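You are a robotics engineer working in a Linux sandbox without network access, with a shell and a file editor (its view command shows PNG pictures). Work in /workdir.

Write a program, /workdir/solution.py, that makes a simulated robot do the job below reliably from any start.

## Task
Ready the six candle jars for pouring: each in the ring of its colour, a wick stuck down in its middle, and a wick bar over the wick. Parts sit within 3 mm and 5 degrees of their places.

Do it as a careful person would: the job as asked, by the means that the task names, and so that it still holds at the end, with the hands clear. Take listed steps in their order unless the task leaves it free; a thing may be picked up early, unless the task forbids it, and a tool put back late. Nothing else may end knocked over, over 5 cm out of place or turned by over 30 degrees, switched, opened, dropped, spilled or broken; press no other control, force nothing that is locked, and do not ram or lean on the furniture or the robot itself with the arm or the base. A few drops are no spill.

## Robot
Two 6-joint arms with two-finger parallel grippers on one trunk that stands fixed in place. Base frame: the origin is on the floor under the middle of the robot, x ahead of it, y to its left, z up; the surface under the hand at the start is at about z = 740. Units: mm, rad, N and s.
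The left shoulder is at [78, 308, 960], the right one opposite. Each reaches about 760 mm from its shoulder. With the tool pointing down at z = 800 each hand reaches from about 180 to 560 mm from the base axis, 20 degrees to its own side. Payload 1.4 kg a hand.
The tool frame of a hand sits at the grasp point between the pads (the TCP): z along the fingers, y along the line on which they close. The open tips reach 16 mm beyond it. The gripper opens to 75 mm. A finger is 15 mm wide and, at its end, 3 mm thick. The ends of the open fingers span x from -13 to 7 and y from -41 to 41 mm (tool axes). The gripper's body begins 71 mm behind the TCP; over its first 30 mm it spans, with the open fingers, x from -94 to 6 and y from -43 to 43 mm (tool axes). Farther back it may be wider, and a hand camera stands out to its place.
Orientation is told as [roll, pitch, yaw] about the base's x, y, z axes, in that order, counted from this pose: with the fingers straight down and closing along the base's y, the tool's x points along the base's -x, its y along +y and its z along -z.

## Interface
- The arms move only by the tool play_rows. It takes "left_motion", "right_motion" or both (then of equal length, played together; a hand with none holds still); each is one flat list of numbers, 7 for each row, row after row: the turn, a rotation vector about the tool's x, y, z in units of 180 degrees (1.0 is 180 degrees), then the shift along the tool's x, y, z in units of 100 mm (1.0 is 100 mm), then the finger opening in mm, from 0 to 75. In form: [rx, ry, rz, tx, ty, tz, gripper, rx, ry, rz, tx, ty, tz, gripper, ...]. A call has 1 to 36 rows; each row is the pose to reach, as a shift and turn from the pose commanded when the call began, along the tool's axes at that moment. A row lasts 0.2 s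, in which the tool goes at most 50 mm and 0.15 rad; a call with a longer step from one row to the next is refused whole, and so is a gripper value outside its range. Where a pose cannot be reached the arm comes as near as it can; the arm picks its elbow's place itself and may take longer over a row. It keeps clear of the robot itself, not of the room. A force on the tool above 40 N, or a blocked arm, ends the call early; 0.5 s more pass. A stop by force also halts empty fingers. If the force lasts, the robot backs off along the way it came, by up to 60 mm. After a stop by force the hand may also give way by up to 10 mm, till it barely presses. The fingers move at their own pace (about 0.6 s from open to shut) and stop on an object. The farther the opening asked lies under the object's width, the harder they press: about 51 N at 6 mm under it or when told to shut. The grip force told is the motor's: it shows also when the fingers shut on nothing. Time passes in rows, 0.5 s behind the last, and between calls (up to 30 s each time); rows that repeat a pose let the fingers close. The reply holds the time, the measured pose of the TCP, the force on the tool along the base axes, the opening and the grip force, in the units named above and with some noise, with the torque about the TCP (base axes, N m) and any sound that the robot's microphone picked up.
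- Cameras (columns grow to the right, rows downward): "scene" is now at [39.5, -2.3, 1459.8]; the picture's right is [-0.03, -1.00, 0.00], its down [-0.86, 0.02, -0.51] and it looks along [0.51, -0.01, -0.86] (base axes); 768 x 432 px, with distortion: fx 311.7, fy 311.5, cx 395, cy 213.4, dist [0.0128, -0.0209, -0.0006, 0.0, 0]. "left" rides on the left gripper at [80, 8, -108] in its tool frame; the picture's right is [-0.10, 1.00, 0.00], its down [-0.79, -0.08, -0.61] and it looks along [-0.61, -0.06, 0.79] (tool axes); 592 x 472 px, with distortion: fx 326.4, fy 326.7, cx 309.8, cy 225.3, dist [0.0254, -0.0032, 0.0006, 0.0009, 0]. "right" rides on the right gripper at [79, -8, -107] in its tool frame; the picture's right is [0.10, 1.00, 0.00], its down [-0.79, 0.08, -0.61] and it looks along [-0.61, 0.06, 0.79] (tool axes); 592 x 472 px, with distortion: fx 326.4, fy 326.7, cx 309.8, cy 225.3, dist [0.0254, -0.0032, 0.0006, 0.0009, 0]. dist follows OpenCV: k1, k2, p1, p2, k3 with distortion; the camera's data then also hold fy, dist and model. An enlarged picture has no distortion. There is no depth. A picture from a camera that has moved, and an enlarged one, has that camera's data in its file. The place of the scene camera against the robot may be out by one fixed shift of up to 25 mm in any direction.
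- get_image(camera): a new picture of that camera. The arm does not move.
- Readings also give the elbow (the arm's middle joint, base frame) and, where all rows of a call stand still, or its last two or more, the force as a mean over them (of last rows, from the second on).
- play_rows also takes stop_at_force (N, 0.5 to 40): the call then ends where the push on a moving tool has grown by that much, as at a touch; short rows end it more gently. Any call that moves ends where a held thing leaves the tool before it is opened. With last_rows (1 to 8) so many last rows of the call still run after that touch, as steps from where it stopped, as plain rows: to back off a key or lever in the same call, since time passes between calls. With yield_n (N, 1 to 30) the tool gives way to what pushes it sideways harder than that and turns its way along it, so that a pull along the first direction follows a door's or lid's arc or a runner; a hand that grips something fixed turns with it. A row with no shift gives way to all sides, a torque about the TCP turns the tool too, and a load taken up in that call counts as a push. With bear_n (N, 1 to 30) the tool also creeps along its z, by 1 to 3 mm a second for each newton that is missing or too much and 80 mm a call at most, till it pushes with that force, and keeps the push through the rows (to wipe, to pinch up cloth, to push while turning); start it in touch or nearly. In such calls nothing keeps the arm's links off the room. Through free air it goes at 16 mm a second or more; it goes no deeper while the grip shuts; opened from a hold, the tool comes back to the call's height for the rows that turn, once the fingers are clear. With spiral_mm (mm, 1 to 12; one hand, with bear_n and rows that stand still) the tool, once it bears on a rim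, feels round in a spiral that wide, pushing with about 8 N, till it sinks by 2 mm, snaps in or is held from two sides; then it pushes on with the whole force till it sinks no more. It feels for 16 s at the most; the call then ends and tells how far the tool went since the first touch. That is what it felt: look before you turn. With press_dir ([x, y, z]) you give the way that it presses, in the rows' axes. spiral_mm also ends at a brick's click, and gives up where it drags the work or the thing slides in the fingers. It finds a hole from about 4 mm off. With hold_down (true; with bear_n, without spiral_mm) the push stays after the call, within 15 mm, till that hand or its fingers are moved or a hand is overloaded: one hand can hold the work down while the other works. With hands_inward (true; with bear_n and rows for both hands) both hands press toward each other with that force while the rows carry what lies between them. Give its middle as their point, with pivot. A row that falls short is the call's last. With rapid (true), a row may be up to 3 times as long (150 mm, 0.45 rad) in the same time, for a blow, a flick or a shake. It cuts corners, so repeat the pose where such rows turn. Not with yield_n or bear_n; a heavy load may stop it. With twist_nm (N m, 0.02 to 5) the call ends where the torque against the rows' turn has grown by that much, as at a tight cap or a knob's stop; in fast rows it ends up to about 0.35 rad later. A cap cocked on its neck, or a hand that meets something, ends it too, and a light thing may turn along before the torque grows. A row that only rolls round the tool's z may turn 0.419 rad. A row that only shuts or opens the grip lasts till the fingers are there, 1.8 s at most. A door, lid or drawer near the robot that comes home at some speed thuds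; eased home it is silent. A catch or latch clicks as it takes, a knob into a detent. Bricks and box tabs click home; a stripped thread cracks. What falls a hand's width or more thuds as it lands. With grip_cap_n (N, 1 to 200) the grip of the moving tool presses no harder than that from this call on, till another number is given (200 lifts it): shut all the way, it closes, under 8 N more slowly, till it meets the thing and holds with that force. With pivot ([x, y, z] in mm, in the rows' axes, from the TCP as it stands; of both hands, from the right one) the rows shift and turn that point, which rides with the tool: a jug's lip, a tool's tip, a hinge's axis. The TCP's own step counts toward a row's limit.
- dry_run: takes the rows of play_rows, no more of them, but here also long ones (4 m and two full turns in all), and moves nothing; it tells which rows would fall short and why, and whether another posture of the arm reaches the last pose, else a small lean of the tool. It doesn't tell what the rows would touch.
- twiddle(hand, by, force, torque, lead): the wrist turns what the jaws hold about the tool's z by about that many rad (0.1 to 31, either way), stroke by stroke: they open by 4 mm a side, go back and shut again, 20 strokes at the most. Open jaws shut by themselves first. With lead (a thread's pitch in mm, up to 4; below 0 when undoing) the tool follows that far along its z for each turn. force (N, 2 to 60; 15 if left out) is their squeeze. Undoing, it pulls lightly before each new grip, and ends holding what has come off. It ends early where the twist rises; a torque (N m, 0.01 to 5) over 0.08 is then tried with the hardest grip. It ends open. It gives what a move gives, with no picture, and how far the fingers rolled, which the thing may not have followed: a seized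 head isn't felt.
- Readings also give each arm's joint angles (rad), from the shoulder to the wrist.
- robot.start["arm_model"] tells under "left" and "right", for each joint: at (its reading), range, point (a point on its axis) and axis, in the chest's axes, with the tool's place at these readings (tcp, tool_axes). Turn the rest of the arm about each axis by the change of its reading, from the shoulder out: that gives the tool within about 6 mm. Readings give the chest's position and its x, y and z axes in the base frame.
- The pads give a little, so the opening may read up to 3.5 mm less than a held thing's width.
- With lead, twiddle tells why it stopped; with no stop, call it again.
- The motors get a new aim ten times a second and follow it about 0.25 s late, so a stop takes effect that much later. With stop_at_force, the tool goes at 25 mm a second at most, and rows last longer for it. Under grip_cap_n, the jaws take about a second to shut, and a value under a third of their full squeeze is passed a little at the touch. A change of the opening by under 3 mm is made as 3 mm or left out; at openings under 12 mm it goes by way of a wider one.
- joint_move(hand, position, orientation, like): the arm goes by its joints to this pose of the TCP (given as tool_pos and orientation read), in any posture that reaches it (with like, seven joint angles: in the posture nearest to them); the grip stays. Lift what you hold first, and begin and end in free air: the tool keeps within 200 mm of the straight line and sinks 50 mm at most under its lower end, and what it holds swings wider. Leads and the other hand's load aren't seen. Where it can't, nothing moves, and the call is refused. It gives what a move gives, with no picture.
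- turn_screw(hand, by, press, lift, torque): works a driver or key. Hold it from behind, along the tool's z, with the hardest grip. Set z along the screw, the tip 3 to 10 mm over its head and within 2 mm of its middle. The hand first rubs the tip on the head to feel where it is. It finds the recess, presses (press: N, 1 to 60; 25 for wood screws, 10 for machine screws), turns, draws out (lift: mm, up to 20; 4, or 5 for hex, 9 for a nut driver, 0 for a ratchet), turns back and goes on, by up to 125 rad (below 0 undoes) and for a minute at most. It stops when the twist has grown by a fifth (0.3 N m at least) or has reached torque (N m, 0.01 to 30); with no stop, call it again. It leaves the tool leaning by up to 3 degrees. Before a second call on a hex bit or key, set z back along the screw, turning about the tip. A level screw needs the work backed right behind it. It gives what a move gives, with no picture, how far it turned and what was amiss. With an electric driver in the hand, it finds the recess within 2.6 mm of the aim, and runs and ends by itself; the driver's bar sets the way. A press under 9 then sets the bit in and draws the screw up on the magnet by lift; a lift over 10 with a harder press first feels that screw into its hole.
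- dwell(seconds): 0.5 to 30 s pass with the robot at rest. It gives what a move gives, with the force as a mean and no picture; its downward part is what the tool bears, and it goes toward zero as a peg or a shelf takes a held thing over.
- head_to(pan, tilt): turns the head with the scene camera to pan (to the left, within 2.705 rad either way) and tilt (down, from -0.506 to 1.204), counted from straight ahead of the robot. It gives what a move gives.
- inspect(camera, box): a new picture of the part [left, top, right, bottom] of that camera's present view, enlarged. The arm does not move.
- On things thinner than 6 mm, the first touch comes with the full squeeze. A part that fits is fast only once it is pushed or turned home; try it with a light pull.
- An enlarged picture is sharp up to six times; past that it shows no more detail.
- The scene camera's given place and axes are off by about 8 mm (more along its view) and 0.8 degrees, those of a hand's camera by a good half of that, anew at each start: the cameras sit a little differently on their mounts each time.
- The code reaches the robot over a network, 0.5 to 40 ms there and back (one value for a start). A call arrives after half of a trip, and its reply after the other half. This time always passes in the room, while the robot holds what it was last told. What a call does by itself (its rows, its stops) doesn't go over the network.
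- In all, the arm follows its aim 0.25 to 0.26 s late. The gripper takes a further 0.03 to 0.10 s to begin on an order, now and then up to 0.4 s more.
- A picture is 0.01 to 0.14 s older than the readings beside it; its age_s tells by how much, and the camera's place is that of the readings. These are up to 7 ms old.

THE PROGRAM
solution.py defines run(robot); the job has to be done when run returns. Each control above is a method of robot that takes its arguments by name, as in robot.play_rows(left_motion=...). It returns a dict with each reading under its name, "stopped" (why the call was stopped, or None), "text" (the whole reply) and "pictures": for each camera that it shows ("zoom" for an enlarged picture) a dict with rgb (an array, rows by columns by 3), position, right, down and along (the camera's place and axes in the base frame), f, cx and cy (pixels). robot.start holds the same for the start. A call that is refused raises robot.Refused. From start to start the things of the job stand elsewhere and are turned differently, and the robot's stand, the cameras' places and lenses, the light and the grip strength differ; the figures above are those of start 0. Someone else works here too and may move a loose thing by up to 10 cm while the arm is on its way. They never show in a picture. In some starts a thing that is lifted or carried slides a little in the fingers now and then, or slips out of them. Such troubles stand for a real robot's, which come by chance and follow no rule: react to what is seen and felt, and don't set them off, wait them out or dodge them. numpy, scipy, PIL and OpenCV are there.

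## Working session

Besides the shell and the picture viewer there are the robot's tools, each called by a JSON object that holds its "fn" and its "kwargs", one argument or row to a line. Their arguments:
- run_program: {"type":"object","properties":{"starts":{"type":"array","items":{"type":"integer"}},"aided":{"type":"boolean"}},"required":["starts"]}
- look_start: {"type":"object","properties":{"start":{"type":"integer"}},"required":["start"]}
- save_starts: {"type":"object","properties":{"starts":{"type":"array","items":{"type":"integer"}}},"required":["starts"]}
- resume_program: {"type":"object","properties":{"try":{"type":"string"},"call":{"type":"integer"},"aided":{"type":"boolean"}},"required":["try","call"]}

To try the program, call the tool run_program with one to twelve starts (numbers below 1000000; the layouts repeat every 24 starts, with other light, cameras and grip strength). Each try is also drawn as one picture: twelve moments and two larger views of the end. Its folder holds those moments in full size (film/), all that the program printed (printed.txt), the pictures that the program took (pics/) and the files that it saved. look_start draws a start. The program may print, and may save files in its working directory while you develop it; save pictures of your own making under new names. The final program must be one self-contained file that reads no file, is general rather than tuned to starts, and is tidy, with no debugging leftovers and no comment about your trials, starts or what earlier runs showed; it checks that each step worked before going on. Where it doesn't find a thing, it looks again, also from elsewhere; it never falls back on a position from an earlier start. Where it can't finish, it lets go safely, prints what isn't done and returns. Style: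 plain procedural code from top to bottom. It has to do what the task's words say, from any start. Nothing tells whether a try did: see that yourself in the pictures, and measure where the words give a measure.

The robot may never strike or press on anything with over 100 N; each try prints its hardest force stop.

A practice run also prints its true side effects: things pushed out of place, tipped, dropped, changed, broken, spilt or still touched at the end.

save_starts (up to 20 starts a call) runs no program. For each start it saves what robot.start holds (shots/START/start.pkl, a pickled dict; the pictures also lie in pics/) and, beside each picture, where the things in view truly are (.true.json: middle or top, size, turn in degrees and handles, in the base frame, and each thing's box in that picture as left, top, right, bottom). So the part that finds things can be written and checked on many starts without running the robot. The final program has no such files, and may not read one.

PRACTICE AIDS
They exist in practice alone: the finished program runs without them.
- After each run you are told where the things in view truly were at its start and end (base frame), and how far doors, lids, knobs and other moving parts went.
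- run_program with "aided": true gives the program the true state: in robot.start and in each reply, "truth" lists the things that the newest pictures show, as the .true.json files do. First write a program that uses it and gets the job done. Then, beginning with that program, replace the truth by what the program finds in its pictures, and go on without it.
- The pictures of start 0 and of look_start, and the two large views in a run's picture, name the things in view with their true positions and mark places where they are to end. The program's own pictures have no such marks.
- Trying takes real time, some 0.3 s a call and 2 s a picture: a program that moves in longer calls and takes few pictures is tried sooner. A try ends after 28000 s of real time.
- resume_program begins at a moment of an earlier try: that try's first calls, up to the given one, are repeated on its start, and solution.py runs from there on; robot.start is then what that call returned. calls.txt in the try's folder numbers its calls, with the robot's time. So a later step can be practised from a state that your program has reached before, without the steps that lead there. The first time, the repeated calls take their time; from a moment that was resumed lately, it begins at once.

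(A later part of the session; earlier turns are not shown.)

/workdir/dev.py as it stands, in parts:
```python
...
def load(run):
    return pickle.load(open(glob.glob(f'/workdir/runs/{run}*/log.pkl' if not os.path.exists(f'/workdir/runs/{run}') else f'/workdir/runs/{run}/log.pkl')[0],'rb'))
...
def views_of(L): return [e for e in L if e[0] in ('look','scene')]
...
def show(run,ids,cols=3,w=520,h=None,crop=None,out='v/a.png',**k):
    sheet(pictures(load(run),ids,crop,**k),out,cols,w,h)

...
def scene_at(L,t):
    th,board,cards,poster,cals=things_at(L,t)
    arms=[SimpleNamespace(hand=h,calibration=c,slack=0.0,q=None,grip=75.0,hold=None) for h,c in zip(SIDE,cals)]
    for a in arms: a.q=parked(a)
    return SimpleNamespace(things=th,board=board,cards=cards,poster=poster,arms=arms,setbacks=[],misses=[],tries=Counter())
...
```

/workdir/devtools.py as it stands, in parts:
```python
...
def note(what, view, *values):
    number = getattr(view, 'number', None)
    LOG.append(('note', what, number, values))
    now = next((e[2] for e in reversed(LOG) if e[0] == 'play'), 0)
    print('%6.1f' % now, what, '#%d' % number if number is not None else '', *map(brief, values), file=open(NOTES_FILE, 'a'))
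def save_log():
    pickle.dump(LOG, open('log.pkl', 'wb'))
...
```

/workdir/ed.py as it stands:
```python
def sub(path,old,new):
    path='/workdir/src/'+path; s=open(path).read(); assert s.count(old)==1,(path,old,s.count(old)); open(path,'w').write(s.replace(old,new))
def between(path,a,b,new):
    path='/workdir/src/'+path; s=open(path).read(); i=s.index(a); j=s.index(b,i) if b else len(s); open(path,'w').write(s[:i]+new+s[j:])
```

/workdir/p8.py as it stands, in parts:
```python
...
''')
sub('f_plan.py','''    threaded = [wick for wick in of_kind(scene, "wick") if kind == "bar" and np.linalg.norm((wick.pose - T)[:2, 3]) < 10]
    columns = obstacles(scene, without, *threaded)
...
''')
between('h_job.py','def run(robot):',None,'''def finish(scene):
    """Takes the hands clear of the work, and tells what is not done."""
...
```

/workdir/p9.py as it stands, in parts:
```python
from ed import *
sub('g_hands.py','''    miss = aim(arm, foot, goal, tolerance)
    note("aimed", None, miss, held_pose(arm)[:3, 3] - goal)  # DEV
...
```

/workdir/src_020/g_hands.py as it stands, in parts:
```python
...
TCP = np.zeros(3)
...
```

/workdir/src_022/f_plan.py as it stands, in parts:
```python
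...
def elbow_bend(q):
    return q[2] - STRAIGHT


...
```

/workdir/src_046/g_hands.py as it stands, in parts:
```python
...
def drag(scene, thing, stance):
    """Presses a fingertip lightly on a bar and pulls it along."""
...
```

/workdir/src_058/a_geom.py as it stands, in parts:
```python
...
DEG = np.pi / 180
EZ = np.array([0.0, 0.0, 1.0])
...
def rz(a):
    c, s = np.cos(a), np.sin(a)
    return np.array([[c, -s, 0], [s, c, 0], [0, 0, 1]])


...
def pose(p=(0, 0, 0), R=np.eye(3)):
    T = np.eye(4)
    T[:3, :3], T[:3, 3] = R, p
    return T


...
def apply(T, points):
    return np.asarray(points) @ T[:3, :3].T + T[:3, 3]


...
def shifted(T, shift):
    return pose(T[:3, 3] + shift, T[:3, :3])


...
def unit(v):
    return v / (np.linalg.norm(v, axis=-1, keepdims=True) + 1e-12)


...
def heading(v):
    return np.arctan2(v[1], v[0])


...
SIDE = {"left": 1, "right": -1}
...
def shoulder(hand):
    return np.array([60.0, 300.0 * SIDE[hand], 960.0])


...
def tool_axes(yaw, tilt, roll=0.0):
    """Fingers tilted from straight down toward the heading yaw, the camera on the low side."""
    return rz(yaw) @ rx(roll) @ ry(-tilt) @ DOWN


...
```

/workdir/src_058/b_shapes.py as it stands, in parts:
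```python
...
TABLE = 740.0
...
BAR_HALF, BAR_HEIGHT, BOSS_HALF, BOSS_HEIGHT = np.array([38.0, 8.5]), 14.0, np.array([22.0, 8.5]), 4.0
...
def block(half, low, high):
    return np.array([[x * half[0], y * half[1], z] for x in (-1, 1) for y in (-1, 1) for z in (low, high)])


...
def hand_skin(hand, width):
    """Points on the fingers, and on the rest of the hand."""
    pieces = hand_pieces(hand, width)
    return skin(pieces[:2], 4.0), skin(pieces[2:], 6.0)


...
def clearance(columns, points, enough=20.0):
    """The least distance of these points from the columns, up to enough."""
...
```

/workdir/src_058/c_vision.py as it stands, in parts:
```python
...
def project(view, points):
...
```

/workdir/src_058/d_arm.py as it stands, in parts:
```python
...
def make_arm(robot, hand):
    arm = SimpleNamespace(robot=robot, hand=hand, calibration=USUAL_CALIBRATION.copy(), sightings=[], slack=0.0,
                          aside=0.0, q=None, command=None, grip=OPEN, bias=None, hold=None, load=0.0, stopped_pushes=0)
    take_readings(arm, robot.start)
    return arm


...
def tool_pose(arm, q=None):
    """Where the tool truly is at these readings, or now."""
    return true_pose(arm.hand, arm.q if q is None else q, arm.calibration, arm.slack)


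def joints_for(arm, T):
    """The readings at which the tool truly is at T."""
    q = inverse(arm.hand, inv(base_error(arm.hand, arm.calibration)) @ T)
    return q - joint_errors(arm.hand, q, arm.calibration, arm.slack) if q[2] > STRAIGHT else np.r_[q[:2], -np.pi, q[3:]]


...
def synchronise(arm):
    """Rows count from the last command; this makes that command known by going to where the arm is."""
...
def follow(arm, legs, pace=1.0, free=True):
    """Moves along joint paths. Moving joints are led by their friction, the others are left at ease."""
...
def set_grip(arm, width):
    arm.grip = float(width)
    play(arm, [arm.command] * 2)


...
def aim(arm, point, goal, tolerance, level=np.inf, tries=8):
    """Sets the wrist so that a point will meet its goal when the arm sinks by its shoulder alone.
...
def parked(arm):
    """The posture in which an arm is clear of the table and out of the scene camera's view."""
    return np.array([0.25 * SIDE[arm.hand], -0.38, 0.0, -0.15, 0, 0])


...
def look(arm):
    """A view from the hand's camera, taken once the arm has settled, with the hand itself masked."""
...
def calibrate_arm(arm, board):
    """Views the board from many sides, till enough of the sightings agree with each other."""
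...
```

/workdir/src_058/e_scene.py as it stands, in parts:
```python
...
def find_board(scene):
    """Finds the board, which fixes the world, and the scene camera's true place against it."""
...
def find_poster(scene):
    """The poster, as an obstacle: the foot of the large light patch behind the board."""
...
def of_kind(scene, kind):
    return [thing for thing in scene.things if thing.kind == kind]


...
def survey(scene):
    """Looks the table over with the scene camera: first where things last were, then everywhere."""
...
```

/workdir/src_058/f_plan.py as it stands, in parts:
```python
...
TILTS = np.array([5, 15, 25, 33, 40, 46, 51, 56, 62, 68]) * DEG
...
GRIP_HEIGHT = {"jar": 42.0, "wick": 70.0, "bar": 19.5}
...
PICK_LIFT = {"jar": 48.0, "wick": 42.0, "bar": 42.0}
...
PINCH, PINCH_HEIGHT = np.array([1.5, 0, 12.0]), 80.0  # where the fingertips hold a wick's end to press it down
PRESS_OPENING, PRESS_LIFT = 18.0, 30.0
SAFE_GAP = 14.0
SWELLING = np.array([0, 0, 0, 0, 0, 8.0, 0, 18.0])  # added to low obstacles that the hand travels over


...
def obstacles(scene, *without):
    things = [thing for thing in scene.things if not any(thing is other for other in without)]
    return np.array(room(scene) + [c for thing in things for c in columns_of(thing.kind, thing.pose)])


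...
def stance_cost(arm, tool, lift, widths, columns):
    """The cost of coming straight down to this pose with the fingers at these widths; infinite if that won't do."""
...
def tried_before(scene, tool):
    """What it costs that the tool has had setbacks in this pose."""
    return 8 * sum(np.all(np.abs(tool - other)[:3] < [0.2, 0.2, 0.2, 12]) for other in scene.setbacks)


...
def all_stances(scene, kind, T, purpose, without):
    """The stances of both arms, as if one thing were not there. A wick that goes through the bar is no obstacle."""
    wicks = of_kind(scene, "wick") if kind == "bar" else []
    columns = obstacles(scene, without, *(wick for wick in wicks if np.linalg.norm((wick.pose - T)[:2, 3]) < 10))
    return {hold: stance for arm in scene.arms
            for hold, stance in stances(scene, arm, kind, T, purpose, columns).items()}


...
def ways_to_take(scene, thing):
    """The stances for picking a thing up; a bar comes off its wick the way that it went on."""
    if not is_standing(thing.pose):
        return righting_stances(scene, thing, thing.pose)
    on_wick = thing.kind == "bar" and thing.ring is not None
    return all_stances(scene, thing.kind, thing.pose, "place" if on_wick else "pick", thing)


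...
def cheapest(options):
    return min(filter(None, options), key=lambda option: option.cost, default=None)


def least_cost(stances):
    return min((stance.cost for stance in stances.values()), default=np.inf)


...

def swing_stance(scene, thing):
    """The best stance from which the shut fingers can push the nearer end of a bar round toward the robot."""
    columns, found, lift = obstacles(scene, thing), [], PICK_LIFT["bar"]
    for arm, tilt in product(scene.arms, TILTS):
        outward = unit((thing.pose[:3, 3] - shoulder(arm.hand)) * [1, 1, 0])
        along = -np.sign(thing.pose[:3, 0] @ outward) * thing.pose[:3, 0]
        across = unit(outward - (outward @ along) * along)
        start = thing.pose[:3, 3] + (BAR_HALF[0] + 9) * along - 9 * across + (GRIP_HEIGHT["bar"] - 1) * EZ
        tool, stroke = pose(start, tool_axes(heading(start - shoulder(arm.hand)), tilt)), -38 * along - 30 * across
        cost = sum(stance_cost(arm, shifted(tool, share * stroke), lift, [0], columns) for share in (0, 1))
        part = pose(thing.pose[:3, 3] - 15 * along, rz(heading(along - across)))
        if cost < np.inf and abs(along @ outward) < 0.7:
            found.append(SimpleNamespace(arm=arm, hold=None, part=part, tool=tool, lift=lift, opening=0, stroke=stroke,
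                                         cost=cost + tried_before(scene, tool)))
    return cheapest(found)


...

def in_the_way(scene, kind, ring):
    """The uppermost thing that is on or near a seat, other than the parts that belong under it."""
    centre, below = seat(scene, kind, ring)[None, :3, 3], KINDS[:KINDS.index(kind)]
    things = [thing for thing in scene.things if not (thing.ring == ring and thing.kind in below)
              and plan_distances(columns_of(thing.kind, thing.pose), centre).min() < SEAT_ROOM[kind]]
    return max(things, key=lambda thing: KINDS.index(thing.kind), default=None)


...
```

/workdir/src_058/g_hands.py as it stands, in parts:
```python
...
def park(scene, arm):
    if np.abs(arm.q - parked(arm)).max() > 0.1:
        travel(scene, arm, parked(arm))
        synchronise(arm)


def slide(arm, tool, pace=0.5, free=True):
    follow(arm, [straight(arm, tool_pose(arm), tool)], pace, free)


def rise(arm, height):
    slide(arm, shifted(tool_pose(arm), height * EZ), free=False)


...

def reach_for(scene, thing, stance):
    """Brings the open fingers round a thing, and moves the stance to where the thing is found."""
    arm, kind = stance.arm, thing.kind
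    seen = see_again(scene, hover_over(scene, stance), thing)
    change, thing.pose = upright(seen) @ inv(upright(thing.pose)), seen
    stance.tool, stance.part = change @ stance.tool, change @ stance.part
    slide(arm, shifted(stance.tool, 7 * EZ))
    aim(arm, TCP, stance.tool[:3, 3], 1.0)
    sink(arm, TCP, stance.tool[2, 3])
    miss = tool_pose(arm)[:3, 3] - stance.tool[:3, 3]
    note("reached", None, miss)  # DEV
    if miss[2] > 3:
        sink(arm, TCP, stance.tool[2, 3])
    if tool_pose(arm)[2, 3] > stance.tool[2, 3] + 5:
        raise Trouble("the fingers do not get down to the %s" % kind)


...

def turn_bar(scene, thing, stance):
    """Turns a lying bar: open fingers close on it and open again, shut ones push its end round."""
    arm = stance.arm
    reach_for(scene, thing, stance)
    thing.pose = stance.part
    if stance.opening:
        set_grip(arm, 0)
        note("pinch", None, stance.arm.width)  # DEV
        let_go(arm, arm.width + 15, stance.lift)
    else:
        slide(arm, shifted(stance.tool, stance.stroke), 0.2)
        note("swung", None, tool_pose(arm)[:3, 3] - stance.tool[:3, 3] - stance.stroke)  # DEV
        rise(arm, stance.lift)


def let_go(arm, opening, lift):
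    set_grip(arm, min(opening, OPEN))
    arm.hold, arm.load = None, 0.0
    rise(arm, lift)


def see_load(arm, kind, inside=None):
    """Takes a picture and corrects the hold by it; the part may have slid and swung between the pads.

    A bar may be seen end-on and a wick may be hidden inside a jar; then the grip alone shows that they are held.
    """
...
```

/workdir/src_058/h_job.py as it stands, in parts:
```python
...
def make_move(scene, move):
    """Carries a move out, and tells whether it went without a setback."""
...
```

```bash
cd /workdir && cat build.py devtools.py | head -120; cat exp29.py | head -50; timeout 500 python3 t60.py full 1 4 7 10 13 16 17 19 20 22 | cut -c1-260
```

```text
import sys,glob,re
src=''.join(open(f).read() for f in sorted(glob.glob('/workdir/src/[a-z]_*.py')))
extra=sys.argv[1] if len(sys.argv)>1 else None
if extra=='final':
    src=''.join(l for l in src.splitlines(True) if not l.rstrip().endswith('# DEV')).rstrip()+'\n'
else:
    src+='\nLOG=[]\nimport pickle,time\nnp.set_printoptions(precision=2,suppress=True,linewidth=190)\n'+open('/workdir/devtools.py').read()+open('/workdir/'+(extra or 'devrun.py')).read()
open('/workdir/solution.py','w').write(src); compile(src,'solution.py','exec'); print(len(src.splitlines()),'lines')
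def brief(x):
    if isinstance(x, np.ndarray) and x.shape == (4, 4): return '%s/%.1f/%.1f' % (x[:3, 3].round(1), heading(x[:3, 0]) / DEG, lean(x) / DEG)
    if isinstance(x, (float, np.floating)): return '%.2f' % x
    return str(x)
VIEWS = []
def pack(picture):
    p = dict(picture); p['rgb'] = cv2.imencode('.jpg', np.asarray(p['rgb']), [cv2.IMWRITE_JPEG_QUALITY, 96, cv2.IMWRITE_JPEG_SAMPLING_FACTOR, cv2.IMWRITE_JPEG_SAMPLING_FACTOR_444])[1]
    return p
def log_view(view, entry):
    view.number = len(VIEWS); VIEWS.append(0); LOG.append(entry)
NOTES_FILE = 'notes.txt'
def note(what, view, *values):
    number = getattr(view, 'number', None)
    LOG.append(('note', what, number, values))
    now = next((e[2] for e in reversed(LOG) if e[0] == 'play'), 0)
    print('%6.1f' % now, what, '#%d' % number if number is not None else '', *map(brief, values), file=open(NOTES_FILE, 'a'))
def save_log():
    pickle.dump(LOG, open('log.pkl', 'wb'))
SCENES = []
def wick_truth(wick):
    truth = [e for e in LOG if e[0] == 'look'][-1][7] or []; at = wick.pose[:3, 3] + 40 * EZ
    d = {t['name'][-4:].strip(): t for t in sorted(truth, key=lambda t: -np.linalg.norm(t['centre'] - at)) if np.linalg.norm(t['centre'] - at) < 55}
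    return np.subtract(d['wick']['centre'], d['jar']['centre'])[:2] if 'jar' in d and 'wick' in d else None
def parkall(scene):
    for arm in scene.arms: park(scene, arm)
def truth_near(truth, at, r=60):
    d = {}
    for t in sorted(truth or [], key=lambda t: -np.linalg.norm(np.array(t['centre']) - at)):
        if np.linalg.norm(np.array(t['centre']) - at) < r: d[t['name'][-4:].strip()] = t
    return d
def peek(scene, near):
    pixels = project(scene.overview, block((45, 45), -20, 100) + near)
    box = [int(v) for v in (*pixels.min(0), *pixels.max(0))]
    d = truth_near(scene.robot.inspect(camera="scene", box=box).get("truth"), near + 45 * EZ, 55)
    return np.subtract(d['wick']['centre'], d['jar']['centre']) * [1, 1, 0] if 'jar' in d and 'wick' in d else None
def bond_stance(scene, ring):
    jar, bar = seated(scene, 'jar', ring), seated(scene, 'bar', ring)
    if not bar: return cheapest(all_stances(scene, 'jar', jar.pose, 'place', jar).values())
    found = []; columns = obstacles(scene, jar, bar); above = apply(bar.pose, part_skin('bar'))
    for arm, tilt, yaw in product(scene.arms, TILTS, range(-100, 101, 10)):
        part = pose(jar.pose[:3, 3], rz(yaw * DEG)); tool = part @ pose([0, 0, GRIP_HEIGHT['jar']], tool_axes(0, tilt))
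        if within_limits(joints_for(arm, tool), 0.1):
            cost = stance_cost(arm, tool, 45.0, (68.0, THICKNESS['jar']), columns)
            if cost < np.inf:
                gap = min(clearance(columns_of('bar', bar.pose), apply(tool, hand_skin(arm.hand, w)[0])) for w in (68.0, THICKNESS['jar']))
                if gap > 2.0: found.append(SimpleNamespace(arm=arm, hold=None, part=part, tool=tool, lift=45.0, opening=68.0, cost=cost + 40 / gap))
    return cheapest(found)
VARIANT='E'; MOST_LEAD=0.29
plain_see_load=see_load
def see_load(arm,kind,inside=None):
    try: return plain_see_load(arm,kind,inside)
    except Trouble:
        if kind!='jar' or not holds(arm,kind): raise
        view=look(arm); view.masked |= cover(view, [apply(view.tool @ arm.hold, piece) for piece in PIECES[kind]]); return view

def press_once(scene, wick, stance):
    arm = stance.arm; H = rz(heading(-stance.tool[:3, 0]))
    reach_for_wick(scene, wick, stance)
    start = pinch_place(scene, arm, wick.ring); q0 = arm.q.copy()
    grip(arm, "wick")
    q1, f0, roll, rest = arm.q.copy(), arm.force.copy(), tool_pose(arm)[2, 1] / DEG, arm.command.copy()
    foot = PINCH - PINCH_HEIGHT * tool_pose(arm)[2, :3]
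    force = bear_down(arm, foot, 15.0)
    drift, felt = (pinch_place(scene, arm, wick.ring) - start), arm.force.copy(); q2 = arm.q.copy()
    back, q3, held, f1 = drift, arm.q.copy(), apply(tool_pose(arm), PINCH), arm.force.copy()
    if VARIANT == 'E':
        arm.grip = stance.opening; relax(arm, 1)
    else:
        peak = arm.command + lead_for(arm, arm.q, foot, force - 18.0); rest = arm.q + arm.bias
        ease = [rest] if abs((peak - rest)[1:4].sum()) < 0.43 else [(peak + rest) / 2, rest]
        cmds = [(arm.command + peak) / 2, peak, peak] + ease; start_, rows = inv(forward(arm.hand, arm.command)), []
        for k, q in enumerate(cmds):
            T = start_ @ forward(arm.hand, q); rows += [*(rotvec(T[:3, :3]) / np.pi), *(T[:3, 3] / 100), 0.0 if k < 3 else stance.opening]
1 24s 18 TURN:4/t51o14b40 b-r:12/t51o12b39 b-r:7/t40o4b30 j0l:0+0 j1l:1+1 j2r:2+2 j3l:0+0 j4l:0+0 j5l:1+1 w0l:5+1 w1r:1+2 w2r:0+1 w3r:1+1 w4r:0+0 w5r:0+0 b0l:5+6r4 b1r:2+9r7 b2r:1+6r4 b3r:2+3 b4r:1+2 b5r:8+9
4 23s 18 TURN:3/t51o0b46 j0l:1+2 j1r:1+1 j2r:3+3 j3l:1+1 j4l:2+2 j5l:3+4 w0l:1+3 w1r:1+2 w2r:1+1 w3r:1+1 w4r:0+0 w5r:0+0 b-r:0/t5o4b50 b0l:2+57r14 b1r:2+25r14 b2r:1+19r12 b3r:2+5r4 b4r:19+5 b-r:12/t51o30b30 b5r:0+2
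7 40s 18 TURN:3/t46o0b42 j0r:1+1 j1r:1+1 j2r:2+1 j3l:0+0 j4l:1+1 j5l:3+4 w0r:1+1 w1r:0+1 w2r:0+0 w3r:0+1 w4r:0+0 w5r:0+0 b0r:2+9r7 b1r:1+6r4 b2r:3+5r4 b3r:5+11 b-r:8/t51o12b28 b4r:0+2 b-r:23/t51o20b23 b5r:0+2
10 22s 18 j0l:1+1 j1r:0+1 j2r:0+0 j3l:0+0 j4l:2+0 j5l:2+2 w0r:1+2 w1r:1+1 w2r:0+0 w3r:0+0 w4r:0+0 w5r:0+0 b0r:2+15r10 b1r:2+7r4 b2r:1+6r4 b3r:1+2 b4r:1+1 b-r:16/t51o30b36 b5r:1+2
13 52s 18 TURN:9/t46o14b33 j0l:0+0 j1l:0+0 j2r:1+1 j3l:0+0 j4l:0+0 j5l:0+0 w0l:1+0 w1l:1+1 w2r:1+1 w3l:1+1 w4r:1+1 w5r:0+0 b-r:0/t15o4b54 b0l:0+5r4 b-r:0/t25o4b54 b1l:2+6r4 b2r:2+10r7 b3r:3+20r10 b4r:2+3 b-r:12/t51o4b38 b5r:0+2
16 37s 18 TURN:21/t46o40b30 j0l:0+0 j1r:1+1 j2r:0+0 j3l:0+0 j4l:0+0 j5l:5+4 w0l:2+1 w1r:1+1 w2r:0+1 w3r:1+1 w4r:0+1 w5r:0+0 b-r:0/t5o4b40 b0l:1+5r4 b1r:2+10r7 b2r:1+7r4 b3r:2+3 b4r:3+3 b-r:19/t51o20b27 b5r:0+2
17 36s 18 TURN:5/t51o14b38 TURN:3/t46o0b48 j0l:0+0 j1r:1+1 j2l:2+3 j3l:0+0 j4l:0+0 j5l:4+1 w0l:1+1 w1r:1+2 w2r:0+1 w3r:1+1 w4r:0+0 w5r:0+0 b-r:0/t5o4b63 b0l:2+6r4 b1r:2+10r7 b2r:2+6r4 b3r:2+4r4 b4r:5+9 b-r:13/t51o12b37 b5r:0+2
19 36s 18 j0l:0+0 j1r:1+1 j2r:1+1 j3l:0+0 j4l:1+1 j5l:3+3 w0l:1+1 w1r:1+2 w2r:0+1 w3l:0+0 w4r:0+0 w5r:0+0 b-r:0/t5o4b64 b0l:2+7r4 b1r:2+9r7 b2r:1+5r4 b3r:2+3 b4r:3+4 b-r:15/t51o30b26 b5r:0+2
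20 28s 18 TURN:46/t56o40b20 TURN:5/t40o14b49 b-r:8/t33o30b43 j0r:1+1 j1r:2+2 j-l:0/t5o0b91 j2r:0+0 j3l:0+0 j4l:2+2 j5l:9+7 w0r:1+1 w1r:0+0 w2r:0+0 w3r:0+0 w4r:0+0 w5r:0+0 b0r:2+9r7 b1r:1+6r4 b2r:0+5r4 b3r:0+2 b4r:0+2 b-r:54/t56o40b20 b5r:0+2
22 21s 18 TURN:18/t51o0b22 b-r:8/t51o20b37 j0l:0+0 j1l:1+1 j2r:0+1 j3l:0+0 j4l:0+0 j5l:3+4 w0l:1+1 w1l:2+1 w2r:1+1 w3r:1+1 w4r:0+0 w5r:0+0 b0l:2+6r4 b1r:2+17r10 b2r:2+7r4 b3r:2+5r4 b4r:5+3 b5r:10+5
```

```bash
cd /workdir && python3 - <<'E'
from ed import *
between('f_plan.py','def swing_stance(','def in_the_way(','''def nearer_end(arm, bar):
    """The level directions from the arm's shoulder to a bar, and along the bar toward its nearer end."""
    outward = unit((bar.pose[:3, 3] - shoulder(arm.hand)) * [1, 1, 0])
    return outward, -np.sign(bar.pose[:3, 0] @ outward) * bar.pose[:3, 0]


def stroke_stance(scene, arm, tool, stroke, force, part, columns):
    """The stance for a stroke of the shut fingers, bearing down with a force, that leaves a bar at part; or None."""
    cost = sum(stance_cost(arm, shifted(tool, share * stroke), PICK_LIFT["bar"], [0], columns) for share in (0, 1))
    if cost == np.inf:
        return None
    return SimpleNamespace(arm=arm, hold=None, part=part, tool=tool, lift=PICK_LIFT["bar"], opening=0, stroke=stroke,
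                           force=force, cost=cost + tried_before(scene, tool))


def swing_stance(scene, bar):
    """The best stance from which the shut fingers can push the nearer end of a bar round toward the robot."""
    columns, found = obstacles(scene, bar), []
    for arm, tilt in product(scene.arms, TILTS):
        outward, along = nearer_end(arm, bar)
        across = unit(outward - (outward @ along) * along)
        start = bar.pose[:3, 3] + (BAR_HALF[0] + 9) * along - 9 * across + (GRIP_HEIGHT["bar"] - 1) * EZ
        tool = pose(start, tool_axes(heading(start - shoulder(arm.hand)), tilt))
        part = pose(bar.pose[:3, 3] - 15 * along, rz(heading(along - across)))
        if abs(along @ outward) < 0.7:
            found.append(stroke_stance(scene, arm, tool, -38 * along - 30 * across, 0.0, part, columns))
    return cheapest(found)


def drag_stance(scene, bar):
    """The best stance from which a fingertip can bear on a far bar and drag it toward the robot.

    The hand is rolled onto its side: without the camera under it, it can lie flatter and reach farther.
    """
    columns, found = obstacles(scene, bar), []
    for arm, tilt, side in product(scene.arms, DRAG_TILTS, (1, -1)):
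        outward, along = nearer_end(arm, bar)
        spot = bar.pose[:3, 3] + 0.7 * BOSS_HALF[0] * along + BAR_HEIGHT * EZ
        tool = pose(spot, tool_axes(heading(outward), tilt) @ rz(side * np.pi / 2)) @ pose(-FINGERTIP * [1, side, 1])
        stroke = -DRAG_LENGTH * outward
        found.append(stroke_stance(scene, arm, tool, stroke, DRAG_FORCE, shifted(bar.pose, stroke), columns))
    return cheapest(found)


def turn_handy(scene, bar):
    """The best way to make a bar easy to take: by closing the fingers on it askew, else by a push, else by a drag."""
    pinches = sorted(all_stances(scene, "bar", bar.pose, "turn", bar).values(), key=lambda way: way.cost)
    options = []
    for stance in pinches[:8] or filter(None, [swing_stance(scene, bar) or drag_stance(scene, bar)]):
        then = least_cost(all_stances(scene, "bar", stance.part, "pick", bar))
        cost = stance.cost + min(then, 200)
        options.append(SimpleNamespace(thing=bar, pick=stance, place=None, ring=None, cost=cost))
    return cheapest(options)


''')
sub('f_plan.py','''PRESS_OPENING, PRESS_LIFT = 18.0, 30.0
''','''PRESS_OPENING, PRESS_LIFT = 18.0, 30.0
FINGERTIP = np.array([1.5, -2.5, 15.5])  # the outer edge at the end of a shut finger
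DRAG_TILTS, DRAG_LENGTH, DRAG_FORCE = np.array([51, 56, 60, 63, 66]) * DEG, 75.0, 3.0
''')
sub('g_hands.py','''def reach_for(scene, thing, stance):''','''def reach_for(scene, thing, stance, tolerance=1.0):''')
sub('g_hands.py','''    aim(arm, TCP, stance.tool[:3, 3], 1.0)''','''    aim(arm, TCP, stance.tool[:3, 3], tolerance)''')
between('g_hands.py','def turn_bar(','def let_go(','''def turn_bar(scene, thing, stance):
    """Turns a lying bar by closing the open fingers on it."""
    arm = stance.arm
    reach_for(scene, thing, stance)
    thing.pose = stance.part
    set_grip(arm, 0)
    note("pinch", None, stance.arm.width)  # DEV
    let_go(arm, arm.width + 15, stance.lift)


def stroke_bar(scene, thing, stance):
    """Pushes a lying bar round with the shut fingers, or bears on it and drags it."""
    arm = stance.arm
    reach_for(scene, thing, stance, 3.0 if stance.force else 1.0)
    thing.pose, arm.load = stance.part, -stance.force
    if stance.force:
        follow(arm, [[arm.q]], 0.2, free=False)
    note("bearing", None, tool_pose(arm)[:3, 3] - stance.tool[:3, 3], arm.force)  # DEV
    slide(arm, shifted(stance.tool, stance.stroke), 0.2, free=not stance.force)
    note("swung", None, tool_pose(arm)[:3, 3] - stance.tool[:3, 3] - stance.stroke, arm.force)  # DEV
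    arm.load = 0.0
    rise(arm, stance.lift)


''')
sub('h_job.py','''            turn_bar(scene, thing, stance)
''','''            (turn_bar if stance.opening else stroke_bar)(scene, thing, stance)
''')
E
cat > t126.py <<'E'
from dev import *
for run in ('056_start92','049_start20'):
    s=scene_at(load(run),0 if 0 else 1e9) if 0 else None
    L=load(run); s=scene_at([next(e for e in L if e[0]=='things')],1e9)
    for t in of_kind(s,'bar'):
        d=drag_stance(s,t); sw=swing_stance(s,t)
        p=least_cost(all_stances(s,'bar',t.pose,'turn',t))
        print(t.pose[:2,3],'pick %.0f pinch %.0f'%(least_cost(ways_to_take(s,t)),p),'swing',sw and round(sw.cost),'drag',d and (round(d.cost),round(np.arccos(-d.tool[2,2])/DEG),(joints_for(d.arm,d.tool)/DEG).round(),round(elbow_bend(joints_for(d.arm,d.tool))/DEG),(apply(d.tool,hand_skin(d.arm.hand,0)[0])[:,2].min()).round(1),apply(d.tool,hand_skin(d.arm.hand,0)[1])[:,2].min().round(1), least_cost(all_stances(s,'bar',d.part,'pick',t))))
E
python3 t126.py; cat devrun.py | head -60
```

```text
[ 588.34 -344.1 ] pick 1 pinch 1 swing None drag None
[ 777.79 -568.1 ] pick inf pinch inf swing None drag (30, 63, array([-23.,  91., -57., -92.,   1., -89.]), 19, np.float64(753.8), np.float64(751.3), np.float64(19.235215525029748))
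[ 689.67 -270.57] pick inf pinch 6 swing 5 drag None
[ 506.36 -512.35] pick 1 pinch 0 swing None drag None
[ 661.6  -450.66] pick 2 pinch 2 swing None drag (4, 51, array([  -7.,   57.,    7., -110.,   -6.,   86.]), 83, np.float64(753.7), np.float64(768.8), np.float64(0.8855187620137526))
[ 485.71 -437.07] pick 0 pinch 0 swing None drag None
[ 534.51 -352.22] pick 1 pinch 1 swing None drag None
[ 635.71 -278.46] pick inf pinch 7 swing 5 drag None
[ 725.58 -576.46] pick inf pinch inf swing None drag (27, 63, array([-22.,  90., -56., -93.,  -2., -90.]), 20, np.float64(753.8), np.float64(751.3), np.float64(20.134082013090392))
[ 432.16 -445.73] pick 0 pinch 0 swing None drag None
[ 453.24 -521.25] pick 1 pinch 0 swing None drag None
[ 608.24 -458.88] pick 2 pinch 2 swing None drag (4, 51, array([  -7.,   57.,    6., -109.,   -9.,   84.]), 82, np.float64(753.7), np.float64(768.8), np.float64(0.8833804673985908))
plain_run = run
def final_truth(robot, scene):
    found = {}
    for ring in RINGS[[0, 2, 3, 5]]:
        pixels = project(scene.overview, apply(scene.board, block((40, 40), 0, 85) + ring))
        box = [int(v) for v in (*pixels.min(0), *pixels.max(0))]
        for t in robot.inspect(camera="scene", box=box).get("truth") or []:
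            found[t["name"], tuple(t["centre"])] = t
    return list(found.values())
def run(robot):
    cv2.setNumThreads(1)
    try:
        plain_run(robot)
    except Exception:
        import traceback; print(traceback.format_exc()[-700:])
    try:
        LOG.append(("start truth", robot.start.get("truth")))
        if robot.start.get("truth"):
            LOG.append(("end truth", final_truth(robot, SCENES[0])))
            save_log(); bond_tests(SCENES[0])
    finally:
        save_log()
def parkall(scene):
    for arm in scene.arms: park(scene, arm)
def truth_near(truth, at, r=60):
    d = {}
    for t in sorted(truth or [], key=lambda t: -np.linalg.norm(np.array(t['centre']) - at)):
        if np.linalg.norm(np.array(t['centre']) - at) < r: d[t['name'][-4:].strip()] = t
    return d
def peek(scene, near):
    pixels = project(scene.overview, block((45, 45), -20, 100) + near)
    box = [int(v) for v in (*pixels.min(0), *pixels.max(0))]
    d = truth_near(scene.robot.inspect(camera="scene", box=box).get("truth"), near + 45 * EZ, 55)
    return np.subtract(d['wick']['centre'], d['jar']['centre']) * [1, 1, 0] if 'jar' in d and 'wick' in d else None
def bond_stance(scene, ring):
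    jar, bar = seated(scene, 'jar', ring), seated(scene, 'bar', ring)
    if not bar: return cheapest(all_stances(scene, 'jar', jar.pose, 'place', jar).values())
    found = []; columns = obstacles(scene, jar, bar); above = apply(bar.pose, part_skin('bar'))
    for arm, tilt, yaw in product(scene.arms, TILTS, range(-100, 101, 10)):
        part = pose(jar.pose[:3, 3], rz(yaw * DEG)); tool = part @ pose([0, 0, GRIP_HEIGHT['jar']], tool_axes(0, tilt))
        if within_limits(joints_for(arm, tool), 0.1):
            cost = stance_cost(arm, tool, 45.0, (68.0, THICKNESS['jar']), columns)
            if cost < np.inf:
                gap = min(clearance(columns_of('bar', bar.pose), apply(tool, hand_skin(arm.hand, w)[0])) for w in (68.0, THICKNESS['jar']))
                if gap > 2.0: found.append(SimpleNamespace(arm=arm, hold=None, part=part, tool=tool, lift=45.0, opening=68.0, cost=cost + 40 / gap))
    return cheapest(found)
def held_truth(arm):
    view = look(arm); T = held_pose(arm); size = np.array(view.masked.shape[::-1])
    pixels = project(view, apply(T, prism(12, 45, 75)))
    low = np.clip(pixels.min(0), 0, size - 61); high = np.clip(np.maximum(pixels.max(0), low + 60), 0, size - 1)
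    d = truth_near([e for e in LOG if e[0] == 'look'][-1][7], apply(T, 45 * EZ), 65)
    if 'wick' not in d or 'jar' not in d:
        d.update(truth_near(arm.robot.inspect(camera=arm.hand, box=[int(v) for v in (*low, *high)]).get('truth'), apply(T, 45 * EZ), 65))
    return d
def tilt_test(scene, ring, put_back=True):
    parkall(scene); jar, wick, bar = (seated(scene, k, ring) for k in KINDS); at = jar.pose[:3, 3].copy(); before = peek(scene, at)
    stance = bond_stance(scene, ring)
    if stance is None: note('RESULT', None, ring, None, before); return None
    arm = stance.arm; was = wick.stuck
    take(scene, jar, stance)
```

```bash
cd /workdir && cat > t127.py <<'E'
from dev import *
L=load('056_start92'); s=scene_at([next(e for e in L if e[0]=='things')],1e9)
bar=of_kind(s,'bar')[1]; arm=s.arms[1]; columns=obstacles(s,bar)
for tilt in (56,60,63,65,66,68):
  for side in (1,-1):
    outward, along = nearer_end(arm, bar)
    spot = bar.pose[:3, 3] + 0.7 * BOSS_HALF[0] * along + BAR_HEIGHT * EZ
    tool = pose(spot, tool_axes(heading(outward), tilt*DEG) @ rz(side * np.pi / 2)) @ pose(-FINGERTIP * [1, side, 1])
    r=[]
    for sh in (0,1):
        T=shifted(tool,-sh*75*outward); body=apply(T,hand_skin('right',0)[1])
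        r+=[elbow_bend(joints_for(arm,T))/DEG, elbow_bend(joints_for(arm,shifted(T,42*EZ)))/DEG,body[:,2].min()-TABLE,clearance(columns,body),stance_cost(arm,T,42,[0],columns)]
    print(tilt,side,np.array(r), apply(tool,hand_skin('right',0)[0])[:,2].min())
E
python3 t127.py
cat > exp30.py <<'E'
def bar_truth(scene, at):
    pixels = project(scene.overview, block((90, 90), 0, 30) + at)
    box = [int(v) for v in (*np.maximum(pixels.min(0), 0), *np.minimum(pixels.max(0), [767, 431]))]
    truth = scene.robot.inspect(camera="scene", box=box).get("truth") or []
    return [(t['centre'], t['yaw'], t['tilt']) for t in truth if 'bar' in t['name'] and np.linalg.norm(t['centre'] - at) < 140]
def run(robot):
    cv2.setNumThreads(1)
    scene = SimpleNamespace(robot=robot, arms=[make_arm(robot, hand) for hand in SIDE], things=[], cards=[], setbacks=[], misses=[], tries=Counter())
    try:
        for arm in scene.arms:
            synchronise(arm); follow(arm, [[parked(arm)]])
        find_board(scene); scene.poster = find_poster(scene); calibrate_arm(scene.arms[1], scene.board)
        scene.arms[0].calibration = scene.arms[1].calibration.copy()
        done = 0
        for k in range(3):
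            park(scene, scene.arms[1]); survey(scene)
            bars = sorted(of_kind(scene, 'bar'), key=lambda t: -np.linalg.norm(t.pose[:3, 3] - shoulder('right')))
            for bar in bars:
                stance = drag_stance(scene, bar)
                if stance and stance.arm.hand == 'right': break
            else: break
            at = bar.pose[:3, 3].copy()
            print('before', bar_truth(scene, at), 'cost %.0f tilt %.0f bend %.0f' % (stance.cost, np.arccos(-stance.tool[2, 2]) / DEG, elbow_bend(joints_for(stance.arm, stance.tool)) / DEG), stance.stroke.round())
            make_move(scene, SimpleNamespace(thing=bar, pick=stance, place=None, ring=None, cost=0))
            look(stance.arm); park(scene, stance.arm)
            print('after ', bar_truth(scene, at))
    except Exception:
        import traceback; print(traceback.format_exc()[-700:])
    finally:
        save_log()
E
python3 build.py exp30.py
```

```text
56 1 [-103.76 -103.76   21.52   20.       inf   60.26   62.04   21.52   20.      1.4 ] 753.7204035482647
56 -1 [-103.76 -103.76   21.52   14.55     inf   59.45   61.24   21.52    9.82    7.86] 753.7204035482647
60 1 [11.31 19.39 15.68 20.     inf 63.32 65.65 15.68 20.    2.58] 753.75
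60 -1 [ 6.77 17.12 15.68  8.58   inf 62.55 64.89 15.68  3.73   inf] 753.75
63 1 [18.94 25.67 11.28 20.   24.33 65.04 67.8  11.28 20.    6.16] 753.7730047501302
63 -1 [16.65 24.   11.28  4.31   inf 64.29 67.06 11.28  0.     inf] 753.7730047501302
65 1 [22.   28.64  8.36 20.   18.8  65.93 68.98  8.36 20.    9.89] 753.7886908691297
65 -1 [20.06 27.16  8.36  2.18   inf 65.19 68.25  8.36  0.     inf] 753.7886908691297
66 1 [23.19 29.88  6.9  20.   18.74 66.29 69.49  6.9  20.   12.15] 753.7966316784622
66 -1 [21.37 28.46  6.9   0.42   inf 65.56 68.77  6.9   0.     inf] 753.7966316784622
68 1 [25.07 31.95  3.98 20.     inf 66.87 70.37  3.98 20.     inf] 753.8126967032921
68 -1 [23.39 30.62  3.98  0.     inf 66.15 69.66  3.98  0.     inf] 753.8126967032921
2346 lines
```

{"fn": "run_program", "kwargs": {
  "starts": [92,19],
  "aided": true
}}

```text
start 92: the program ran to its end; ended at 180 s after 112 calls; force stops 0; side effects: none; picture: runs/059_start92/film.png
truly, at the start (base frame, mm): candle jar middle [749.0, 181.0, 770.0], turned -61.0 degrees; tabbed wick middle [303.0, -250.0, 789.0], turned -76.0 degrees; wick bar middle [663.0, -265.0, 747.0], turned -83.0 degrees; candle jar middle [567.0, 234.0, 770.0], turned 39.0 degrees; tabbed wick middle [317.0, -309.0, 789.0], turned -76.0 degrees; wick bar middle [563.0, -340.0, 747.0], turned -15.0 degrees; candle jar middle [699.0, 390.0, 770.0], turned -133.0 degrees; tabbed wick middle [332.0, -367.0, 789.0], turned -76.0 degrees; wick bar middle [461.0, -434.0, 747.0], turned -2.0 degrees; candle jar middle [552.0, 114.0, 770.0], turned 106.0 degrees; tabbed wick middle [361.0, -236.0, 789.0], turned -76.0 degrees; wick bar middle [637.0, -446.0, 747.0], turned -5.0 degrees; candle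 jar middle [390.0, 411.0, 770.0], turned 70.0 degrees; tabbed wick middle [376.0, -294.0, 789.0], turned -76.0 degrees; wick bar middle [482.0, -509.0, 747.0], turned 13.0 degrees; candle jar middle [335.0, 93.0, 770.0], turned 114.0 degrees
truly, at the end (base frame, mm): candle jar middle [749.0, 181.0, 770.0], turned -61.0 degrees; tabbed wick middle [303.0, -250.0, 789.0], turned -76.0 degrees; wick bar middle [663.0, -265.0, 747.0], turned -83.0 degrees; candle jar middle [567.0, 234.0, 770.0], turned 39.0 degrees; tabbed wick middle [317.0, -309.0, 789.0], turned -76.0 degrees; wick bar middle [563.0, -340.0, 747.0], turned -15.0 degrees; candle jar middle [699.0, 390.0, 770.0], turned -133.0 degrees; tabbed wick middle [332.0, -367.0, 789.0], turned -76.0 degrees; wick bar middle [461.0, -434.0, 747.0], turned -2.0 degrees; candle jar middle [552.0, 114.0, 770.0], turned 106.0 degrees; tabbed wick middle [361.0, -236.0, 789.0], turned -76.0 degrees; wick bar middle [637.0, -446.0, 747.0], turned -5.0 degrees; candle jar middle [390.0, 411.0, 770.0], turned 70.0 degrees; tabbed wick middle [376.0, -294.0, 789.0], turned -76.0 degrees; wick bar middle [482.0, -509.0, 747.0], turned 13.0 degrees; candle jar middle [335.0, 93.0, 770.0], turned 114.0 degrees
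before [] cost 30 tilt 63 bend 19 [-70.  26.   0.]
after  []
before [] cost 38 tilt 63 bend 19 [-70.  26.   0.]
after  []
before [] cost 48 tilt 66 bend 23 [-70.  26.   0.]
after  []

start 19: the program ran to its end; ended at 129 s after 111 calls; force stops 0; side effects: none; picture: runs/059_start19/film.png
truly, at the start (base frame, mm): candle jar middle [522.0, 254.0, 770.0], turned 78.0 degrees; tabbed wick middle [301.0, -172.0, 789.0], turned -78.0 degrees; wick bar middle [502.0, -258.0, 747.0], turned -26.0 degrees; candle jar middle [623.0, 194.0, 770.0], turned 77.0 degrees; tabbed wick middle [313.0, -231.0, 789.0], turned -78.0 degrees; wick bar middle [595.0, -253.0, 747.0], turned 0.0 degrees; candle jar middle [248.0, 243.0, 770.0], turned 77.0 degrees; tabbed wick middle [325.0, -290.0, 789.0], turned -78.0 degrees; wick bar middle [773.0, -227.0, 747.0], turned -173.0 degrees; candle jar middle [712.0, 392.0, 770.0], turned 129.0 degrees; tabbed wick middle [360.0, -160.0, 789.0], turned -78.0 degrees; wick bar middle [706.0, -271.0, 747.0], turned -5.0 degrees; candle jar middle [394.0, 401.0, 770.0], turned 43.0 degrees; tabbed wick middle [372.0, -219.0, 789.0], turned -78.0 degrees; wick bar middle [588.0, -398.0, 747.0], turned 14.0 degrees; candle jar middle [327.0, 66.0, 770.0], turned 120.0 degrees
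truly, at the end (base frame, mm): candle jar middle [522.0, 254.0, 770.0], turned 78.0 degrees; tabbed wick middle [301.0, -172.0, 789.0], turned -78.0 degrees; wick bar middle [502.0, -258.0, 747.0], turned -26.0 degrees; candle jar middle [623.0, 194.0, 770.0], turned 77.0 degrees; tabbed wick middle [313.0, -231.0, 789.0], turned -78.0 degrees; wick bar middle [595.0, -253.0, 747.0], turned 0.0 degrees; candle jar middle [248.0, 243.0, 770.0], turned 77.0 degrees; tabbed wick middle [325.0, -290.0, 789.0], turned -78.0 degrees; wick bar middle [763.0, -231.0, 747.0], turned -178.0 degrees; candle jar middle [712.0, 392.0, 770.0], turned 129.0 degrees; tabbed wick middle [360.0, -160.0, 789.0], turned -78.0 degrees; wick bar middle [664.0, -281.0, 747.0], turned -8.0 degrees; candle jar middle [394.0, 401.0, 770.0], turned 43.0 degrees; tabbed wick middle [372.0, -219.0, 789.0], turned -78.0 degrees; wick bar middle [588.0, -398.0, 747.0], turned 14.0 degrees; candle jar middle [327.0, 66.0, 770.0], turned 120.0 degrees
before [([773.0, -227.0, 747.0], -173.0, 0), ([706.0, -271.0, 747.0], -5.0, 0)] cost 7 tilt 51 bend 44 [-74.  -9.   0.]
after  [([772.0, -227.0, 747.0], -173.0, 0), ([670.0, -280.0, 747.0], -7.0, 0)]
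before [([772.0, -227.0, 747.0], -173.0, 0), ([670.0, -280.0, 747.0], -7.0, 0)] cost 8 tilt 51 bend 47 [-74.  -9.   0.]
after  [([768.0, -229.0, 747.0], -175.0, 0), ([670.0, -280.0, 747.0], -7.0, 0)]
before [([768.0, -229.0, 747.0], -175.0, 0), ([670.0, -280.0, 747.0], -7.0, 0)] cost 14 tilt 51 bend 47 [-75.  -9.   0.]
after  [([763.0, -231.0, 747.0], -178.0, 0), ([664.0, -281.0, 747.0], -8.0, 0)]
```

```bash
cd /workdir; grep -E "MOVE|pick|reached|bearing|swung|SETB" runs/059_start92/notes.txt runs/059_start19/notes.txt | cut -d: -f2- | cut -c1-200; python3 - <<'E'
from dev import *
for r,o in (('059_start92','v/a.png'),('059_start19','v/b.png')):
    L=load(r); V=views_of(L); ids=[i for i,e in enumerate(V) if e[0]=='look'][10:]
    show(r,ids[:4],cols=2,w=600,out=o,marks=False)
E
```

```text
  47.6 MOVE  bar [ 778.1 -568.4  740. ]/126.9/0.0 None right 0 [ 756.5 -553.   763.3]/69.5/117.0 None
  66.5 pick #33 bar [ 778.1 -568.4  740. ]/126.9/0.0 [ 785.1 -573.4  741.3]/126.8/0.0 1.00
  80.5 reached  [-1.27 -0.29  1.02]
  82.2 bearing  [-1.21 -0.28 -0.38] [-4.2  2.6  3.2]
  89.8 swung  [ -0.7    4.81 -10.73] [ 3.2 -2.4 -1. ]
  96.9 MOVE  bar [ 778.3 -568.5  740. ]/127.1/0.0 None right 0 [ 756.6 -553.2  763.3]/69.5/117.0 None
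 108.2 pick #39 bar [ 778.3 -568.5  740. ]/127.1/0.0 [ 785.3 -574.   741.1]/127.0/0.0 1.00
 121.1 reached  [-2.96 -0.06  0.49]
 123.6 bearing  [-2.17 -0.47  0.77] [ 7.1 -4.1  0.4]
 131.1 swung  [ -1.88   3.69 -10.14] [ 6.9 -1.8 -2.4]
 138.2 MOVE  bar [ 778.5 -568.8  740. ]/127.0/0.0 None right 0 [ 756.4 -553.3  762.6]/69.5/114.0 None
 150.7 pick #45 bar [ 778.5 -568.8  740. ]/127.0/0.0 [ 785.1 -574.1  741.1]/127.0/0.0 1.00
 162.7 reached  [-2.33 -0.04 -0.44]
 164.4 bearing  [-1.25 -0.28  1.67] [ 8.4 -4.3 -0.9]
 172.2 swung  [ -1.7    5.66 -10.51] [ 6.2 -1.3 -0.8]
  49.2 MOVE  bar [ 767.5 -216.8  740. ]/5.8/0.0 None right 0 [ 742.  -221.1  765.7]/96.7/129.0 None
  63.4 pick #33 bar [ 767.5 -216.8  740. ]/5.8/0.0 [ 767.9 -217.5  740.2]/5.7/0.0 0.97
  67.2 reached  [-1.17 -1.98  1.21]
  68.7 bearing  [-1.63 -2.21 -0.16] [-4.6  0.   3.5]
  71.4 swung  [ -5.69   1.79 -12.4 ] [ 6.3  1.8 -2.4]
  78.2 MOVE  bar [ 767.1 -216.7  740. ]/5.9/0.0 None right 0 [ 741.2 -218.1  765.7]/-83.3/129.0 None
  87.2 pick #40 bar [ 767.1 -216.7  740. ]/5.9/0.0 [ 767.8 -217.   739.7]/6.1/0.0 0.96
  90.9 reached  [-1.36  1.35  3.05]
  93.2 bearing  [-2.72  1.34 -0.5 ] [-4.6 -1.3  3.1]
  95.9 swung  [ -3.49  -1.89 -12.77] [ 6.9  1.2 -1.1]
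 103.0 MOVE  bar [ 762.8 -218.6  740. ]/3.9/0.0 None right 0 [ 737.2 -222.3  765.7]/96.6/129.0 None
 114.1 pick #46 bar [ 762.8 -218.6  740. ]/3.9/0.0 [ 763.2 -219.1  740.1]/3.8/0.0 0.95
 117.8 reached  [-1.48 -0.16  1.2 ]
 119.3 bearing  [-2.09 -0.68 -0.26] [ 1.8 -0.5  3.4]
 122.0 swung  [ -6.2    1.1  -12.31] [ 7.6  0.3 -2.6]
```

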